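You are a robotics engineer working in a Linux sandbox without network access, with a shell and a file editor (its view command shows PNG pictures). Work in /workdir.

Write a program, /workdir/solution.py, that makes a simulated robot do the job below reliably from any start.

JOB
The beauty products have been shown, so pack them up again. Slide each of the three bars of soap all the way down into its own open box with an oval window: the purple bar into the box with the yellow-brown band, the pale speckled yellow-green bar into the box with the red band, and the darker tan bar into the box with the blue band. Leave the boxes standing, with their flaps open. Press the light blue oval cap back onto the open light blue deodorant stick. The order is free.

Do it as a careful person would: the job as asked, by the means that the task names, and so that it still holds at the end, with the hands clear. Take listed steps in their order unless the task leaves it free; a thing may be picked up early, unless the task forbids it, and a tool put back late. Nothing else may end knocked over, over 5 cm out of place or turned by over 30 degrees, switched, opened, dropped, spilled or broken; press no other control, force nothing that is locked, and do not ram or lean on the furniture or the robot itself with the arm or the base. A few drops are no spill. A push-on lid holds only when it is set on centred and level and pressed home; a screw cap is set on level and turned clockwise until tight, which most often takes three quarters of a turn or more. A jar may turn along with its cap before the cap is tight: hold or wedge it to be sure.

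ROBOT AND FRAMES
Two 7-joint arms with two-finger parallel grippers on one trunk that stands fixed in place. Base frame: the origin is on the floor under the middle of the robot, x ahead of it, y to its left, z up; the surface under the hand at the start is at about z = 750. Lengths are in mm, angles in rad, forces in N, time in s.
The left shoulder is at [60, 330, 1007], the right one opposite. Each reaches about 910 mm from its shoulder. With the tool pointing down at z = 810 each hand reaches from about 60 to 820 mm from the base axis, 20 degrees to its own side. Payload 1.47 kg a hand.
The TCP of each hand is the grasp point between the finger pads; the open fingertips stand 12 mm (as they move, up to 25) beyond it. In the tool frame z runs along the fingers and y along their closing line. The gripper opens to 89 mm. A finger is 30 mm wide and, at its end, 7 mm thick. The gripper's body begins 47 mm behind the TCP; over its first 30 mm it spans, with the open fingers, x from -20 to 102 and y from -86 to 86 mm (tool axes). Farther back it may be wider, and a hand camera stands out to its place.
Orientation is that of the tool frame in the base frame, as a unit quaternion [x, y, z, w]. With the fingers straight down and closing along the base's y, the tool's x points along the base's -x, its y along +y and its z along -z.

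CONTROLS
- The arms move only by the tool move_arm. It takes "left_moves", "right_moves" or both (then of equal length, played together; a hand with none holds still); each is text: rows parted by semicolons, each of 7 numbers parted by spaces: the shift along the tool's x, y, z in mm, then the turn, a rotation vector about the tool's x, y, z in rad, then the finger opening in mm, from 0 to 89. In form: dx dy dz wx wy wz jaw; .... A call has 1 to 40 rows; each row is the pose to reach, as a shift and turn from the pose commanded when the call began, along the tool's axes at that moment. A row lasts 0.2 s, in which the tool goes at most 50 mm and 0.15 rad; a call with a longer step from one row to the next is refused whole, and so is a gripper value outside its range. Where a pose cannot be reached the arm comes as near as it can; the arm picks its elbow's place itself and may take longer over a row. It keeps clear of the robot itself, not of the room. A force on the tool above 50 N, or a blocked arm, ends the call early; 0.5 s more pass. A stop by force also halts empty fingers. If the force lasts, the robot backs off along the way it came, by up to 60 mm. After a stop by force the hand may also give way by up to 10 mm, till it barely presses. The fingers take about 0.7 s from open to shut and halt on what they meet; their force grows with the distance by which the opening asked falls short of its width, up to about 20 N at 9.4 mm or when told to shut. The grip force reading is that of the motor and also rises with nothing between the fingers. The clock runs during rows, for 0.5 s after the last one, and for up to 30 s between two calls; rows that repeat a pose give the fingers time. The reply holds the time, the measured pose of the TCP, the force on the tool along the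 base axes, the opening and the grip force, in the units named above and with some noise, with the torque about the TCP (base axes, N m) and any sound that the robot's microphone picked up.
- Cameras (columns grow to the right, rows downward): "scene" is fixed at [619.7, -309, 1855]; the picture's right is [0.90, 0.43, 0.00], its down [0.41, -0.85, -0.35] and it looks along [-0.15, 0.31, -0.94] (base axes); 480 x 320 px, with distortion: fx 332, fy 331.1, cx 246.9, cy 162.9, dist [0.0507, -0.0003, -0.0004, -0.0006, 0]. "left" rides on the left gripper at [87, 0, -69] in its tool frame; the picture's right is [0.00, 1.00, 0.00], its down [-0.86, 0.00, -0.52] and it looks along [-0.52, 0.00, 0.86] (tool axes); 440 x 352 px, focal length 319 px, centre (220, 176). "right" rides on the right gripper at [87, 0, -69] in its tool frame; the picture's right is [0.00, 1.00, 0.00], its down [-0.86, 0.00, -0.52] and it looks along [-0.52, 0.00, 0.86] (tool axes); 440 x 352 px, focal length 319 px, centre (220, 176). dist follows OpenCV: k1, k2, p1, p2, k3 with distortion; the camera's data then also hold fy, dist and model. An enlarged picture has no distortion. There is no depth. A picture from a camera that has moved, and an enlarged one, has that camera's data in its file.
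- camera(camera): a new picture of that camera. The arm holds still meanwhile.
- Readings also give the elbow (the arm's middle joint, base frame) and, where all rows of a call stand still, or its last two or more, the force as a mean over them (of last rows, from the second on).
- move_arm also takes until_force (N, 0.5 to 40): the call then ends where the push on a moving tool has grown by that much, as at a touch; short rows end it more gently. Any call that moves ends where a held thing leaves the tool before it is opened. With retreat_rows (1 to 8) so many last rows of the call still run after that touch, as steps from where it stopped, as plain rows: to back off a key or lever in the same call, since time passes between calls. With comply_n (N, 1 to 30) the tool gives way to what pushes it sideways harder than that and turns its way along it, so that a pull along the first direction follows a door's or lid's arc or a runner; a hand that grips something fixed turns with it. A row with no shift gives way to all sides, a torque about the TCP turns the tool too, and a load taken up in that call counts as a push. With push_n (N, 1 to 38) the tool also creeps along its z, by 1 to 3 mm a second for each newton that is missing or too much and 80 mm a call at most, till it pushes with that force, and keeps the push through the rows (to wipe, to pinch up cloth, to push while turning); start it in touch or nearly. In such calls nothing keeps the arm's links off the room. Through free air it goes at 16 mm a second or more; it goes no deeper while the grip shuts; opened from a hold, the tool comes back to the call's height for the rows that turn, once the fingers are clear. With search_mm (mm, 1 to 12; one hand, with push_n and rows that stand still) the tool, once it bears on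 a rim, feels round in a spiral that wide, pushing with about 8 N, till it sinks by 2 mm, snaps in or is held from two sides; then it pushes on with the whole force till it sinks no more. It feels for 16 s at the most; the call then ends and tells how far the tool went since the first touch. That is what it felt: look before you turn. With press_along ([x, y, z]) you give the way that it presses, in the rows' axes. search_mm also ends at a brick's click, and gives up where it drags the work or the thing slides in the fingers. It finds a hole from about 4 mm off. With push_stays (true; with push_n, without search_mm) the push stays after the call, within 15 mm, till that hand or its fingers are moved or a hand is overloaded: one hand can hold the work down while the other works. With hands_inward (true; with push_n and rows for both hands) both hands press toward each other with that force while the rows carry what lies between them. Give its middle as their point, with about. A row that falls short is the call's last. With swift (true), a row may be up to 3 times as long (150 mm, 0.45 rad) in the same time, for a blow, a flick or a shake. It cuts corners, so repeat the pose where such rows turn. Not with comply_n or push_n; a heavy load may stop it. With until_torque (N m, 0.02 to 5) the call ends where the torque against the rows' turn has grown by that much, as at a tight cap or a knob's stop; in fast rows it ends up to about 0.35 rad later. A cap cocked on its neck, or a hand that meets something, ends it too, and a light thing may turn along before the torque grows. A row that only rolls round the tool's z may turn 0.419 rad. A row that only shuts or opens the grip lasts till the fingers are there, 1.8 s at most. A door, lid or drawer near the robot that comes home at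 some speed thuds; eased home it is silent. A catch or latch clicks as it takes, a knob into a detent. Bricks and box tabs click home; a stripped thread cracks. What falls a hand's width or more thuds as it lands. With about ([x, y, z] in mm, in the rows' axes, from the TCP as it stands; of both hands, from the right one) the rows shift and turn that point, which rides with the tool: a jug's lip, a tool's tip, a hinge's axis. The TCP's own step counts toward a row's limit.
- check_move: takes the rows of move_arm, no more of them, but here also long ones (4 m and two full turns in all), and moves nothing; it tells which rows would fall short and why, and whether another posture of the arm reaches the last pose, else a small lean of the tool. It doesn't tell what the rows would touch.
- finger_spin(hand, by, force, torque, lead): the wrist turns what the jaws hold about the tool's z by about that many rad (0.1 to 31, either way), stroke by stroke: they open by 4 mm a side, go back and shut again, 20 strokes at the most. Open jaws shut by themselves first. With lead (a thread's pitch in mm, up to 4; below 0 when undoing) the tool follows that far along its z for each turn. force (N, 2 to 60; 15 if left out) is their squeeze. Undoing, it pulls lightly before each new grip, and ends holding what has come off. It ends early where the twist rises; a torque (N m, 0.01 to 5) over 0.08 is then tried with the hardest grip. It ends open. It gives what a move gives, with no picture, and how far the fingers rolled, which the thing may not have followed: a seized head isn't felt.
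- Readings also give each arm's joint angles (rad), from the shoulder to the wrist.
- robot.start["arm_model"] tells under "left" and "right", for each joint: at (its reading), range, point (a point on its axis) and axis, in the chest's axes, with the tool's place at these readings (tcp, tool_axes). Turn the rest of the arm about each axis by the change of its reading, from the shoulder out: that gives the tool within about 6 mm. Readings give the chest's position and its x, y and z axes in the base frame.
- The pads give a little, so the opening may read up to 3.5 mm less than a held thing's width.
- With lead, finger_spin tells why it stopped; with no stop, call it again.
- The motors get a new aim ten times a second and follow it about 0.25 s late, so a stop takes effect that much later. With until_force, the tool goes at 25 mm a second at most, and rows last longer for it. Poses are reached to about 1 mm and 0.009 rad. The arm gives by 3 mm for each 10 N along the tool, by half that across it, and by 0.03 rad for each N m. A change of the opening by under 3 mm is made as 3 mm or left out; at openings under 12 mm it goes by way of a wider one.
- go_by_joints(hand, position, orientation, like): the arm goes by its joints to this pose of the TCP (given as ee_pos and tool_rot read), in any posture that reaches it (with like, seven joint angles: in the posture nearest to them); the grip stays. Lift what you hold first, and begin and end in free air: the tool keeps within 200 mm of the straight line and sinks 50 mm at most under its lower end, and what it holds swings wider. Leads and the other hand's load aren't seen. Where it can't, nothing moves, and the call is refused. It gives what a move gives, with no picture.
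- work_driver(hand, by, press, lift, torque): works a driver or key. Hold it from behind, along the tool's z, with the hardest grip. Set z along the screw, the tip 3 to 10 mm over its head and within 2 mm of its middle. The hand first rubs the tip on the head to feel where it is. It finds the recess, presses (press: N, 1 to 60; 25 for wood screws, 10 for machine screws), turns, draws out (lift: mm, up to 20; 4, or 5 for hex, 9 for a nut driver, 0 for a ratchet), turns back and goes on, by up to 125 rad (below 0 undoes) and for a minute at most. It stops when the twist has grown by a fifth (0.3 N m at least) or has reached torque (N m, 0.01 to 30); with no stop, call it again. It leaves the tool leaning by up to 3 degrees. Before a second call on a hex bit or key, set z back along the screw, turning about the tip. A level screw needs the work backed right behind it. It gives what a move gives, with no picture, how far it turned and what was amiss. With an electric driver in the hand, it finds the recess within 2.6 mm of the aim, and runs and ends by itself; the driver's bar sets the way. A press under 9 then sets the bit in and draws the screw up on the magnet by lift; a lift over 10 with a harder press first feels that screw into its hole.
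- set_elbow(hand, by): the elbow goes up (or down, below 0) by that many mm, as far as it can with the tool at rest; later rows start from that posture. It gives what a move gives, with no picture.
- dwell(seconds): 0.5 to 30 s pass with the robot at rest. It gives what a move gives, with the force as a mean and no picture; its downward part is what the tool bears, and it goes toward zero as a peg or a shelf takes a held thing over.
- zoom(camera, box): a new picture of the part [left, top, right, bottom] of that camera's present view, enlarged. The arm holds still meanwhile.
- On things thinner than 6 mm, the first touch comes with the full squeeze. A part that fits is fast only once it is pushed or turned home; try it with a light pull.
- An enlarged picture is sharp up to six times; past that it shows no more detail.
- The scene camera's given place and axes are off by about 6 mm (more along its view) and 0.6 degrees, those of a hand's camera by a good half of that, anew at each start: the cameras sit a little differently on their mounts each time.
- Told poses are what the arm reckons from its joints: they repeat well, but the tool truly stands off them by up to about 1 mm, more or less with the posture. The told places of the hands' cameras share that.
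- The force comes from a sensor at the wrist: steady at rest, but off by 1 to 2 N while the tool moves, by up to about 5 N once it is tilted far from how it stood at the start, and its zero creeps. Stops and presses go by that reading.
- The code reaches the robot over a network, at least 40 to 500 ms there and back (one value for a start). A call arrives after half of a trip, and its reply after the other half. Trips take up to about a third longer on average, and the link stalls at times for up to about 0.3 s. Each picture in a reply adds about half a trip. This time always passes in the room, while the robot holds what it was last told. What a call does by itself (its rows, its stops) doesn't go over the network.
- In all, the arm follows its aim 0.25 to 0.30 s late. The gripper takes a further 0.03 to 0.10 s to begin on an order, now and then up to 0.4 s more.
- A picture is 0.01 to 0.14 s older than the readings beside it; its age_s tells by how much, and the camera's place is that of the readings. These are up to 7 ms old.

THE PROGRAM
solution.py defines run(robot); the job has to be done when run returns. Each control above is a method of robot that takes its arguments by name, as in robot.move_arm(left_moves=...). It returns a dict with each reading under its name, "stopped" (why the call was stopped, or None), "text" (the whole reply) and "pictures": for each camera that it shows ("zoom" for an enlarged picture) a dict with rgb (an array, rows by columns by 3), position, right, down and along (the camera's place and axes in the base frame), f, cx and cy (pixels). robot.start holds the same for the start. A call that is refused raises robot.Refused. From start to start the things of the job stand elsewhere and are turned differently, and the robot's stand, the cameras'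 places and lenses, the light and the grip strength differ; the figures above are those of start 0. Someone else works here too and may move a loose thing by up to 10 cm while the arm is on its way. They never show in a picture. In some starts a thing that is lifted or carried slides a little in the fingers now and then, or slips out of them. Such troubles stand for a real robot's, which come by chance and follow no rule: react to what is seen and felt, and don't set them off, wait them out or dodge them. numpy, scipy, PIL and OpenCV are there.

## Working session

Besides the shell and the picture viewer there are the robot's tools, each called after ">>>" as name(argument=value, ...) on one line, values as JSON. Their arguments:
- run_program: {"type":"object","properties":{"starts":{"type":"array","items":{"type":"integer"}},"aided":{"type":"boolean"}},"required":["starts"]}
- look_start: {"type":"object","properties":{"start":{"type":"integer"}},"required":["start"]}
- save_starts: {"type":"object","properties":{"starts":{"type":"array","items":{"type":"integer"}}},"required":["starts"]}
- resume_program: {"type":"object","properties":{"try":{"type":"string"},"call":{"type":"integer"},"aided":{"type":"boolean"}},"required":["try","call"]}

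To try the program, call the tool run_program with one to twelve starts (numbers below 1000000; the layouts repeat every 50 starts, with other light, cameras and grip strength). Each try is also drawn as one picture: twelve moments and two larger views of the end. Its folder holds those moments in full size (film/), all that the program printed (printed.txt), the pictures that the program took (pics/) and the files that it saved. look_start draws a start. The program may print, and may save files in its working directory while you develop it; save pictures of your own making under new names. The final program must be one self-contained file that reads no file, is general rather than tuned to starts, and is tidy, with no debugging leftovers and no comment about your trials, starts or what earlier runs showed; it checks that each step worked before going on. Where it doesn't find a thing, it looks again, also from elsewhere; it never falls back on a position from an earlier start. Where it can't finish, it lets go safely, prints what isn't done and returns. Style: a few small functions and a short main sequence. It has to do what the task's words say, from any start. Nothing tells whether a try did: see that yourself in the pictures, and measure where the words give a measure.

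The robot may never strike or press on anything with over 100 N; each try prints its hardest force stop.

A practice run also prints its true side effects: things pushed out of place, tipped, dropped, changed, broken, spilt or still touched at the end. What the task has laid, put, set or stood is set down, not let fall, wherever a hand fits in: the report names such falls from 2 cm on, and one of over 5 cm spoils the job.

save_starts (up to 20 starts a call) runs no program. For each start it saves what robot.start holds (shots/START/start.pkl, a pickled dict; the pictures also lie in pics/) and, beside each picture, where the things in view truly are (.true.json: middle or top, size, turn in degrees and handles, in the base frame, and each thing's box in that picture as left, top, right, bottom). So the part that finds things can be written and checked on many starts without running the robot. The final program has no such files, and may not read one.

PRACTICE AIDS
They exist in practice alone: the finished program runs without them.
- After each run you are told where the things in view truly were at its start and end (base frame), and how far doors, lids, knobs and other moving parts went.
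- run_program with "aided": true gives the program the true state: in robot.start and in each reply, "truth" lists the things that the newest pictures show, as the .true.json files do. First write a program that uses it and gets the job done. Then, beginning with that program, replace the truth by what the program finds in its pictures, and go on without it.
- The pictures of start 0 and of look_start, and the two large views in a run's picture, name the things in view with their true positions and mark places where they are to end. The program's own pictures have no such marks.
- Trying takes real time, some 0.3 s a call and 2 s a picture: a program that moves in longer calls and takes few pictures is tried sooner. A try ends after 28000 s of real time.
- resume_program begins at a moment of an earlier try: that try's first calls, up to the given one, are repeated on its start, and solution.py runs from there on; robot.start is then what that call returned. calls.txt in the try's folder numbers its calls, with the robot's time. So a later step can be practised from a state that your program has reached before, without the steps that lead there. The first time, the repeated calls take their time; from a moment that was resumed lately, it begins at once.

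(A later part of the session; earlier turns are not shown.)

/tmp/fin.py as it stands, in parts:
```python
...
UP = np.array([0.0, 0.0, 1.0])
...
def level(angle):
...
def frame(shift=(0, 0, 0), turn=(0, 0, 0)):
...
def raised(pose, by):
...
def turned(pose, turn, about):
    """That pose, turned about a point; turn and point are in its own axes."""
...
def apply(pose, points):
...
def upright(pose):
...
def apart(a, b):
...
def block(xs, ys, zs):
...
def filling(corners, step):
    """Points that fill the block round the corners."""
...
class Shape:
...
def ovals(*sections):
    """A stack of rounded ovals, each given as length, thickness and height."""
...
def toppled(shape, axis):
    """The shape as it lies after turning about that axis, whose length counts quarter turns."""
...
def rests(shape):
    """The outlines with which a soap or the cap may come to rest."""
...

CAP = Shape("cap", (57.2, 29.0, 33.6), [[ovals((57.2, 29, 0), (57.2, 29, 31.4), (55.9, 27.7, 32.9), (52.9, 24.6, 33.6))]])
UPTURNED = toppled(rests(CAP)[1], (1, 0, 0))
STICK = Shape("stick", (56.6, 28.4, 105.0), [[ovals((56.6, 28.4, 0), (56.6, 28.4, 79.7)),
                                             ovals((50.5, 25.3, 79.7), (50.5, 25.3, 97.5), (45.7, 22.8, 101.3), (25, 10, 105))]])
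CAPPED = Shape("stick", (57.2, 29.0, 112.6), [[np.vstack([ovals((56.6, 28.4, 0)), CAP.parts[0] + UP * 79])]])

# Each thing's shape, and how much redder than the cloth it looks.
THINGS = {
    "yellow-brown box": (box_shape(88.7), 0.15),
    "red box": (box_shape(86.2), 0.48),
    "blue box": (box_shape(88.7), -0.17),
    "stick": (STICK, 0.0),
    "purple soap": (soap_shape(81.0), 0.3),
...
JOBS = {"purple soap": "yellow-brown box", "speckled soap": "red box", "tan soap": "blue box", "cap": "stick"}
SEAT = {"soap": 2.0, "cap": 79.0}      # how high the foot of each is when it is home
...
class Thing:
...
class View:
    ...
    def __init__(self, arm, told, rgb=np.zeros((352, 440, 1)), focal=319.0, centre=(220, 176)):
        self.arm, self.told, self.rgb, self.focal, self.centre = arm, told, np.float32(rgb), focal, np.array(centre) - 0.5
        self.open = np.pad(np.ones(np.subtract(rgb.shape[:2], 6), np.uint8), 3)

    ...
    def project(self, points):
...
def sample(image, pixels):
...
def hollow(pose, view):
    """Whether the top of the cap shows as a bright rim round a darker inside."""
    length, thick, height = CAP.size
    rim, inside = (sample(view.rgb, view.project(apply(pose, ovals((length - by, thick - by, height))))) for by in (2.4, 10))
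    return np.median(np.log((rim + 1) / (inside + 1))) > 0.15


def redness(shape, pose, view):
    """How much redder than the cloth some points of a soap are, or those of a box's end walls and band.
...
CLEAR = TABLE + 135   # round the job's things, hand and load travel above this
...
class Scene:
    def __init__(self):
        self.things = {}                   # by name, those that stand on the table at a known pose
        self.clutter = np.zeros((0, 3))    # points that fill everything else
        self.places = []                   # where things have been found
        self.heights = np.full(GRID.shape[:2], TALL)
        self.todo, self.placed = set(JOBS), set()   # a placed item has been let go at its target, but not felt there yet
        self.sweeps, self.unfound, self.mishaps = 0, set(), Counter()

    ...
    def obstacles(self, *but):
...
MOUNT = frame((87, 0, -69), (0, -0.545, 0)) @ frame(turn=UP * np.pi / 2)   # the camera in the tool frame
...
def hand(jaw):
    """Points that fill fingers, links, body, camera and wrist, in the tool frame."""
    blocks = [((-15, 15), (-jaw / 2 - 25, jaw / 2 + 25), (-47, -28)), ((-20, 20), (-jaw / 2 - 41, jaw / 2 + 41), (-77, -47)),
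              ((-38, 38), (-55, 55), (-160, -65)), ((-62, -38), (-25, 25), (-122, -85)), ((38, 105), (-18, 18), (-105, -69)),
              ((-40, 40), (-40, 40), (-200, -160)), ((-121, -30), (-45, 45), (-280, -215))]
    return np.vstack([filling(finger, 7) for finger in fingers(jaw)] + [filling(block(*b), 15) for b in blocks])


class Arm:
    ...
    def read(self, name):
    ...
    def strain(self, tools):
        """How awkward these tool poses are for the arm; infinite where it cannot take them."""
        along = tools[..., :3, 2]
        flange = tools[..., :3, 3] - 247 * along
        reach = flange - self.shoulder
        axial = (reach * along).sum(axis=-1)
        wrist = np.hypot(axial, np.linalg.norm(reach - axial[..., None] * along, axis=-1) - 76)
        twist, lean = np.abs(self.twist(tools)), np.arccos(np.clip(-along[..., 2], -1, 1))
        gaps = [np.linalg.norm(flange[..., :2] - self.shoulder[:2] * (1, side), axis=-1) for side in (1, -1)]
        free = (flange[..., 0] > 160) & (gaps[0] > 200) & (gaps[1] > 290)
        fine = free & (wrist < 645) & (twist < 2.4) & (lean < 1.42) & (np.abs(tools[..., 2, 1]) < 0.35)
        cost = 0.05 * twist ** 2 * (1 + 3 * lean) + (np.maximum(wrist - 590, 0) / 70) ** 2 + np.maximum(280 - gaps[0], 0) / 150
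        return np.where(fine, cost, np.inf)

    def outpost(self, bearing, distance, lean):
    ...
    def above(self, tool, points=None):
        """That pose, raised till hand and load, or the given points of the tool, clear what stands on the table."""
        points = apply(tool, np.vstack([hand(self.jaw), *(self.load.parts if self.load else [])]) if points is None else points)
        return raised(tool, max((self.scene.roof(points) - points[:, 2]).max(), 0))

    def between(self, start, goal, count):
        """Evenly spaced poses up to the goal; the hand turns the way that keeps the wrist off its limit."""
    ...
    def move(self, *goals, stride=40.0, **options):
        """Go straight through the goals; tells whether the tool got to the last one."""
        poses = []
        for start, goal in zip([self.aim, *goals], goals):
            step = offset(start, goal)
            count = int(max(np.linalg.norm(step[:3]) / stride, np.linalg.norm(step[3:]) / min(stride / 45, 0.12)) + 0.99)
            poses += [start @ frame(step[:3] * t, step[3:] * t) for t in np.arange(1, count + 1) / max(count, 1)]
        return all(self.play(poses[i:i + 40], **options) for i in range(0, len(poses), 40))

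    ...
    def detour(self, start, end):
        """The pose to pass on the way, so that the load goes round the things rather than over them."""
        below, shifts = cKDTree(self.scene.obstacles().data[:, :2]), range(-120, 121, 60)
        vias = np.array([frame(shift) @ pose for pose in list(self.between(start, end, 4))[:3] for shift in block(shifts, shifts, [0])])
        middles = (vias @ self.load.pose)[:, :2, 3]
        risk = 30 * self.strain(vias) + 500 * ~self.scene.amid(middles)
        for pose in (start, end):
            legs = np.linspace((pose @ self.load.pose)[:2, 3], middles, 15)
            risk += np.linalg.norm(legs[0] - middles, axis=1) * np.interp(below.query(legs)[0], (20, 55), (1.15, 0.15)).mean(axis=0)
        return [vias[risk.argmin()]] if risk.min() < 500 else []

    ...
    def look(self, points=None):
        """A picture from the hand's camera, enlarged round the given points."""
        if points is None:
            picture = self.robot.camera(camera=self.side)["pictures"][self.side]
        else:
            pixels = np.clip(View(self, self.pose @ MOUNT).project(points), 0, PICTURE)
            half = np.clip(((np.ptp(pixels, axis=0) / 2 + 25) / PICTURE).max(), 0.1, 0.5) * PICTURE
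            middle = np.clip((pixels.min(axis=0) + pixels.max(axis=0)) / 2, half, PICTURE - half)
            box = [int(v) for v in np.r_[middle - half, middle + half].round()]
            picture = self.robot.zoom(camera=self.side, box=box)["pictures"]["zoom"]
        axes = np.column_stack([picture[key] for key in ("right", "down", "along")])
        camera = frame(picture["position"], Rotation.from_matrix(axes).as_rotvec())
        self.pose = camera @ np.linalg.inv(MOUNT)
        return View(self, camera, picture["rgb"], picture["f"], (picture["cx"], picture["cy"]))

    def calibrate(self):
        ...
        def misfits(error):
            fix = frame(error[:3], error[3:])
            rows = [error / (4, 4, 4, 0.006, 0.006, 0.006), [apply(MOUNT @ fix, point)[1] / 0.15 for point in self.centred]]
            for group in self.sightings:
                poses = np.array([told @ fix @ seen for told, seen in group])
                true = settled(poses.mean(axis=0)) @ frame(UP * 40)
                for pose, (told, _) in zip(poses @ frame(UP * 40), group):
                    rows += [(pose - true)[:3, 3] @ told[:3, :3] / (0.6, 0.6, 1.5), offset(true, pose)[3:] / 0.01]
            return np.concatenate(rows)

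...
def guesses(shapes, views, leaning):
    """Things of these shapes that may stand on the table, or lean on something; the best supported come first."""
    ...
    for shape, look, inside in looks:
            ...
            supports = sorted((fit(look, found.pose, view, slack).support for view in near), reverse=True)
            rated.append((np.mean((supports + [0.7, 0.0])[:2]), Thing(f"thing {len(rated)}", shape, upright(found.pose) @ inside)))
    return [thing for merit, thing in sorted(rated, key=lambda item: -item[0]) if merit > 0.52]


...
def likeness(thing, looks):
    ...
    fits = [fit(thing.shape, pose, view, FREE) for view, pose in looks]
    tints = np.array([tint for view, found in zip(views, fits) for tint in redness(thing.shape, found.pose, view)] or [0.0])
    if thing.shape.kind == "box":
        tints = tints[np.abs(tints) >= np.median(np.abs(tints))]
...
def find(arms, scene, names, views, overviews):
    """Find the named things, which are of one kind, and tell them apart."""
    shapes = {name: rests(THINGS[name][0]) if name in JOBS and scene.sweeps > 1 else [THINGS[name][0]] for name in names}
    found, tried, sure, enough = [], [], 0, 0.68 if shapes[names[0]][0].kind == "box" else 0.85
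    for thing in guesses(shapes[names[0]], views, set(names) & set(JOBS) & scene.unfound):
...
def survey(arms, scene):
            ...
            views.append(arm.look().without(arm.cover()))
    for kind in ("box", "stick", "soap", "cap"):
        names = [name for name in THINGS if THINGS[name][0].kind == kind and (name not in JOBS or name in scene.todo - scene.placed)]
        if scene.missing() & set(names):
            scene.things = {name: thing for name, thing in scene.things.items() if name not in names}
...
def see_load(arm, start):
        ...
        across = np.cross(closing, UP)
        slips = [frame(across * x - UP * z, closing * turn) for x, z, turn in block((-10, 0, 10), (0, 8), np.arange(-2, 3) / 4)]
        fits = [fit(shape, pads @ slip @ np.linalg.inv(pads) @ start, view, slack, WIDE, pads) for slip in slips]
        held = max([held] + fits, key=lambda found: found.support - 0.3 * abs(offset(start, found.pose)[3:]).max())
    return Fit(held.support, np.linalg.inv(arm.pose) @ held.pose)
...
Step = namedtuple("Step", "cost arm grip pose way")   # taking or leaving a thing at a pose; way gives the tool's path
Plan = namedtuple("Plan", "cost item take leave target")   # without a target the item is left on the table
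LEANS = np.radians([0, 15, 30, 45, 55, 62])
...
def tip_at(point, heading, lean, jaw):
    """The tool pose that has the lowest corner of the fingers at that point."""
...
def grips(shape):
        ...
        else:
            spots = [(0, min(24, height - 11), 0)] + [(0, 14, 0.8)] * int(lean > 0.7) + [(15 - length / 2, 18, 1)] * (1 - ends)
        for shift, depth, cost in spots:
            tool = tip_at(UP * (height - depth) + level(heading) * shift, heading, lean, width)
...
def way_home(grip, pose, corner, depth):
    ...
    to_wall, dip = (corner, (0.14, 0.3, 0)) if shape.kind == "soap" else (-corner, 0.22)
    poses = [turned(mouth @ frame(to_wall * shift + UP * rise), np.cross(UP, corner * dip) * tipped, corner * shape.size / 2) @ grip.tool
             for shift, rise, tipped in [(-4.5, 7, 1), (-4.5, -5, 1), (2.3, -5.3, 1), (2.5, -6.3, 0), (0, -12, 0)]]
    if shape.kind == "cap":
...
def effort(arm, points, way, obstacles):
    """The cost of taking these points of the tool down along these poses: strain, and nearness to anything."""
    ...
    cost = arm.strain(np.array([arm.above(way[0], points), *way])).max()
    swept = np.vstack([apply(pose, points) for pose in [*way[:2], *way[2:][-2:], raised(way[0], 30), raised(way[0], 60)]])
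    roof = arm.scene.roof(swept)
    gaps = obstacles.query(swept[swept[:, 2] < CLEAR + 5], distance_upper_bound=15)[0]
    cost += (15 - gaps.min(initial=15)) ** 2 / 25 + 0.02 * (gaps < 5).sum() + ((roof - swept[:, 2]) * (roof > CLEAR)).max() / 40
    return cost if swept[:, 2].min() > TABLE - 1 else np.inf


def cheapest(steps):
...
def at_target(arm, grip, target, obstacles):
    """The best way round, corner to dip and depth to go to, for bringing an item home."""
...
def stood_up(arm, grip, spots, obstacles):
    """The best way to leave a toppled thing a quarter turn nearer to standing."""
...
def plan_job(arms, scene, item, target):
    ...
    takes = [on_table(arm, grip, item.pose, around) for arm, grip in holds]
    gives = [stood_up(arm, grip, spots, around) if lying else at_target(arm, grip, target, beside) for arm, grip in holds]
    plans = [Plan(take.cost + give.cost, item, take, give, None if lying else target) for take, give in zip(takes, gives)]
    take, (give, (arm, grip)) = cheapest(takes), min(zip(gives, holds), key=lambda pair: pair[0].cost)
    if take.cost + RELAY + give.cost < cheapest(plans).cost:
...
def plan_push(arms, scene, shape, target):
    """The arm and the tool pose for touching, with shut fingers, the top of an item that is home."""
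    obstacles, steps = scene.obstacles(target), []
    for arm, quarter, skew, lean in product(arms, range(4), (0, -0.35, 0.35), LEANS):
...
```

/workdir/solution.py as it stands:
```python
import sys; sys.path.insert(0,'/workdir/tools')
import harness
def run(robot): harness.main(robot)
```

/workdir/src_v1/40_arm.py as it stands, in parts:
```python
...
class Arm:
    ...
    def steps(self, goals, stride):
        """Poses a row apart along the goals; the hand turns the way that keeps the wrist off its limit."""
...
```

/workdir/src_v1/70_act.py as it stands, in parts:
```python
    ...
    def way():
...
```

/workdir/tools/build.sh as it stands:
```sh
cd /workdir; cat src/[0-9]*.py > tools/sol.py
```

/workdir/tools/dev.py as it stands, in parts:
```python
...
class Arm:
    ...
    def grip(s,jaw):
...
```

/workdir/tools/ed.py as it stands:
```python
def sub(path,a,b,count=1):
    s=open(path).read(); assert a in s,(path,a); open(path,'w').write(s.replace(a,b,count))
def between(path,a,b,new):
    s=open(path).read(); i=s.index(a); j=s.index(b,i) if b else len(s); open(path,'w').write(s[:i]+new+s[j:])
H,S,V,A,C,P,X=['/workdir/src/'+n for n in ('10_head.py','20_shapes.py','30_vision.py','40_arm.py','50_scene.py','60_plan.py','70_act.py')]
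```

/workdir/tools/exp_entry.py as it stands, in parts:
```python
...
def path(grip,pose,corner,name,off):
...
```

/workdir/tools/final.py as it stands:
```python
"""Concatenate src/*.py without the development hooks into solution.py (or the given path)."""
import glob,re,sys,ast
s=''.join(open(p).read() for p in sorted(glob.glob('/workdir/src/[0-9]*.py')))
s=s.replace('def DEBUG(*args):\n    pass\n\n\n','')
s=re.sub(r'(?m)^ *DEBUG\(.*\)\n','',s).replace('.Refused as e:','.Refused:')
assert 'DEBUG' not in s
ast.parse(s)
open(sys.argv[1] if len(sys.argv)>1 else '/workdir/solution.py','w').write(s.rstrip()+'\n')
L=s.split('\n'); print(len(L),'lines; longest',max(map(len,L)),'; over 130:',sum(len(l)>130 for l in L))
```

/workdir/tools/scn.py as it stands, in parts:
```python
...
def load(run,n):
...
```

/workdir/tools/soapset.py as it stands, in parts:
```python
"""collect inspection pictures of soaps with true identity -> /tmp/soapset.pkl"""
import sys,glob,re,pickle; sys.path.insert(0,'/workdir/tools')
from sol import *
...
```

```bash
cd /workdir; cp -r src /tmp/src_before_tidy; cat > /tmp/e2.py <<'EOF'
import sys; sys.path.insert(0,'/workdir/tools')
from ed import *
T='/workdir/src/35_table.py'
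between(S,'CAP = Shape("cap"','CAPPED =',
'''CAP = Shape("cap", (57.2, 29.0, 33.6),
            [[ovals((57.2, 29, 0), (57.2, 29, 31.4), (55.9, 27.7, 32.9), (52.9, 24.6, 33.6))]])
UPTURNED = toppled(rests(CAP)[1], (1, 0, 0))
STICK = Shape("stick", (56.6, 28.4, 105.0),
              [[ovals((56.6, 28.4, 0), (56.6, 28.4, 79.7)),
                ovals((50.5, 25.3, 79.7), (50.5, 25.3, 97.5), (45.7, 22.8, 101.3), (25, 10, 105))]])
''')
sub(V,'''        self.arm, self.told, self.rgb, self.focal, self.centre = arm, told, np.float32(rgb), focal, np.array(centre) - 0.5
''','''        self.arm, self.told, self.rgb = arm, told, np.float32(rgb)
        self.focal, self.centre = focal, np.array(centre) - 0.5
''')
sub(V,'''    rim, inside = (sample(view.rgb, view.project(apply(pose, ovals((length - by, thick - by, height))))) for by in (2.4, 10))
''','''    rings = [apply(pose, ovals((length - by, thick - by, height))) for by in (2.4, 10)]
    rim, inside = (sample(view.rgb, view.project(ring)) for ring in rings)
''')
sub(T,'''        self.todo, self.placed = set(JOBS), set()   # a placed item has been let go at its target, but not felt there yet
''','''        self.todo = set(JOBS)
        self.placed = set()                # items let go at their targets, but not yet felt there
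''')
between(A,'    blocks = [((-15, 15)','    return np.vstack([filling(finger','''    links, knuckles = jaw / 2 + 25, jaw / 2 + 41
    blocks = [((-15, 15), (-links, links), (-47, -28)), ((-20, 20), (-knuckles, knuckles), (-77, -47)),
              ((-38, 38), (-55, 55), (-160, -65)), ((-62, -38), (-25, 25), (-122, -85)),
              ((38, 105), (-18, 18), (-105, -69)),
              ((-40, 40), (-40, 40), (-200, -160)), ((-121, -30), (-45, 45), (-280, -215))]
''')
sub(A,'''        cost = 0.05 * twist ** 2 * (1 + 3 * lean) + (np.maximum(wrist - 590, 0) / 70) ** 2 + np.maximum(280 - gaps[0], 0) / 150
        return np.where(fine, cost, np.inf)
''','''        stretch, cramp = np.maximum(wrist - 590, 0) / 70, np.maximum(280 - gaps[0], 0) / 150
        return np.where(fine, 0.05 * twist ** 2 * (1 + 3 * lean) + stretch ** 2 + cramp, np.inf)
''')
sub(A,'''        points = apply(tool, np.vstack([hand(self.jaw), *(self.load.parts if self.load else [])]) if points is None else points)
''','''        if points is None:
            points = np.vstack([hand(self.jaw), *(self.load.parts if self.load else [])])
        points = apply(tool, points)
''')
sub(A,'''            count = int(max(np.linalg.norm(step[:3]) / stride, np.linalg.norm(step[3:]) / min(stride / 45, 0.12)) + 0.99)
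''','''            way, turn = np.linalg.norm(step.reshape(2, 3), axis=1)
            count = int(max(way / stride, turn / min(stride / 45, 0.12)) + 0.99)
''')
sub(A,'''        below, shifts = cKDTree(self.scene.obstacles().data[:, :2]), range(-120, 121, 60)
        vias = np.array([frame(shift) @ pose for pose in list(self.between(start, end, 4))[:3] for shift in block(shifts, shifts, [0])])
''','''        below, shifts = cKDTree(self.scene.obstacles().data[:, :2]), block(*[range(-120, 121, 60)] * 2, [0])
        vias = np.array([frame(shift) @ pose for pose in list(self.between(start, end, 4))[:3] for shift in shifts])
''')
sub(A,'''            risk += np.linalg.norm(legs[0] - middles, axis=1) * np.interp(below.query(legs)[0], (20, 55), (1.15, 0.15)).mean(axis=0)
''','''            danger = np.interp(below.query(legs)[0], (20, 55), (1.15, 0.15)).mean(axis=0)
            risk += danger * np.linalg.norm(legs[0] - middles, axis=1)
''')
sub(A,'''            rows = [error / (4, 4, 4, 0.006, 0.006, 0.006), [apply(MOUNT @ fix, point)[1] / 0.15 for point in self.centred]]
''','''            rows = [error / np.repeat((4, 0.006), 3), [apply(MOUNT @ fix, point)[1] / 0.15 for point in self.centred]]
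''')
sub(C,'''            rated.append((np.mean((supports + [0.7, 0.0])[:2]), Thing(f"thing {len(rated)}", shape, upright(found.pose) @ inside)))
''','''            thing = Thing(f"thing {len(rated)}", shape, upright(found.pose) @ inside)
            rated.append((np.mean((supports + [0.7, 0.0])[:2]), thing))
''')
sub(C,'''    tints = np.array([tint for view, found in zip(views, fits) for tint in redness(thing.shape, found.pose, view)] or [0.0])
''','''    tints = np.array(sum((redness(thing.shape, found.pose, view) for view, found in zip(views, fits)), []) or [0.0])
''')
sub(C,'''    shapes = {name: rests(THINGS[name][0]) if name in JOBS and scene.sweeps > 1 else [THINGS[name][0]] for name in names}
''','''    may_lie = names[0] in JOBS and scene.sweeps > 1
    shapes = {name: rests(THINGS[name][0]) if may_lie else [THINGS[name][0]] for name in names}
''')
sub(C,'''    for kind in ("box", "stick", "soap", "cap"):
        names = [name for name in THINGS if THINGS[name][0].kind == kind and (name not in JOBS or name in scene.todo - scene.placed)]
''','''    stowed = set(JOBS) - scene.todo | scene.placed
    for kind in ("box", "stick", "soap", "cap"):
        names = [name for name in THINGS if THINGS[name][0].kind == kind and name not in stowed]
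''')
sub(C,'''        slips = [frame(across * x - UP * z, closing * turn) for x, z, turn in block((-10, 0, 10), (0, 8), np.arange(-2, 3) / 4)]
''','''        slips = [frame(across * x - UP * z, closing * turn)
                 for x, z, turn in product((-10, 0, 10), (0, 8), np.arange(-2, 3) / 4)]
''')
sub(P,'''            spots = [(0, min(24, height - 11), 0)] + [(0, 14, 0.8)] * int(lean > 0.7) + [(15 - length / 2, 18, 1)] * (1 - ends)
''','''            middle, shallow, edge = (0, min(24, height - 11), 0), (0, 14, 0.8), (15 - length / 2, 18, 1)
            spots = [middle] + [shallow] * int(lean > 0.7) + [edge] * (1 - ends)
''')
sub(P,'''    poses = [turned(mouth @ frame(to_wall * shift + UP * rise), np.cross(UP, corner * dip) * tipped, corner * shape.size / 2) @ grip.tool
''','''    tilt, tip = np.cross(UP, corner * dip), corner * shape.size / 2
    poses = [turned(mouth @ frame(to_wall * shift + UP * rise), tilt * tipped, tip) @ grip.tool
''')
sub(P,'''    swept = np.vstack([apply(pose, points) for pose in [*way[:2], *way[2:][-2:], raised(way[0], 30), raised(way[0], 60)]])
''','''    poses = [raised(way[0], 60), raised(way[0], 30), *way[:2], *way[2:][-2:]]
    swept = np.vstack([apply(pose, points) for pose in poses])
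''')
sub(P,'''    cost += (15 - gaps.min(initial=15)) ** 2 / 25 + 0.02 * (gaps < 5).sum() + ((roof - swept[:, 2]) * (roof > CLEAR)).max() / 40
''','''    cost += (15 - gaps.min(initial=15)) ** 2 / 25 + 0.02 * (gaps < 5).sum()
    cost += ((roof - swept[:, 2]) * (roof > CLEAR)).max() / 40
''')
sub(P,'''    gives = [stood_up(arm, grip, spots, around) if lying else at_target(arm, grip, target, beside) for arm, grip in holds]
    plans = [Plan(take.cost + give.cost, item, take, give, None if lying else target) for take, give in zip(takes, gives)]
''','''    gives = [stood_up(*hold, spots, around) if lying else at_target(*hold, target, beside) for hold in holds]
    home = None if lying else target
    plans = [Plan(take.cost + give.cost, item, take, give, home) for take, give in zip(takes, gives)]
''')
between(P,'    obstacles, steps = scene.obstacles(target), []','','''    obstacles, top, steps = scene.obstacles(target), UP * (SEAT[shape.kind] + shape.size[2]), []
    for arm, quarter, skew, lean in product(arms, range(4), (0, -0.35, 0.35), LEANS):
        heading, narrow = quarter * np.pi / 2, quarter % 2 and shape.kind == "soap"
        shift = 20 * (lean - 0.78) if narrow else -15 * (lean > 0.7 and shape.kind == "soap")
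        if lean > 0.7 or not (narrow or skew):
            touch = tip_at(top + level(heading) * shift, heading + skew, lean, 0)
            tool = target.pose @ touch
            cost = effort(arm, hand(0), [raised(tool, 20), tool], obstacles) + apart(arm.pose, tool) / 500
            cost += lean ** 2 + narrow + 2 * abs(skew) + scene.mishaps[arm, target.name]
            steps.append(Step(cost, arm, None, touch, None))
    return cheapest(steps)


''')
EOF
python /tmp/e2.py; sh tools/build.sh; python tools/final.py /tmp/fin.py; awk 'length>120{print FILENAME":"FNR": "length": "$0}' /tmp/fin.py; diff -r /tmp/src_before_tidy src | grep -c '^[<>]'
python - <<'EOF'
import ast,builtins
s=open('/tmp/fin.py').read(); t=ast.parse(s)
names={n.id for n in ast.walk(t) if isinstance(n,ast.Name) and isinstance(n.ctx,ast.Load)}|{n.attr for n in ast.walk(t) if isinstance(n,ast.Attribute)}
for n in ast.walk(t):
    if isinstance(n,(ast.FunctionDef,ast.ClassDef)) and n.name not in names: print('unused def',n.name)
    if isinstance(n,(ast.Import,ast.ImportFrom)):
        for a in n.names:
            if (a.asname or a.name) not in names: print('unused import',a.name)
for n in t.body:
    if isinstance(n,ast.Assign):
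        for x in ast.walk(n.targets[0]):
            if isinstance(x,ast.Name) and x.id not in names: print('unused const',x.id)
for f in ast.walk(t):
    if isinstance(f,ast.FunctionDef):
        st={n.id for n in ast.walk(f) if isinstance(n,ast.Name) and isinstance(n.ctx,ast.Store)}|{a.arg for a in f.args.args}
        ld={n.id for n in ast.walk(f) if isinstance(n,ast.Name) and isinstance(n.ctx,ast.Load)}
        if st-ld-{'_','self'}: print(f.name,'unused locals',st-ld-{'_'})
EOF
```

```text
1242 lines; longest 119 ; over 130: 0
84
unused def run
unused def __init__
unused def __init__
unused def __init__
```

```bash
cd /workdir; sh tools/build.sh; cp tools/sol_h.py solution.py; cat solution.py
```

```text
import sys; sys.path.insert(0,'/workdir/tools')
import harness
def run(robot): harness.main(robot)
```

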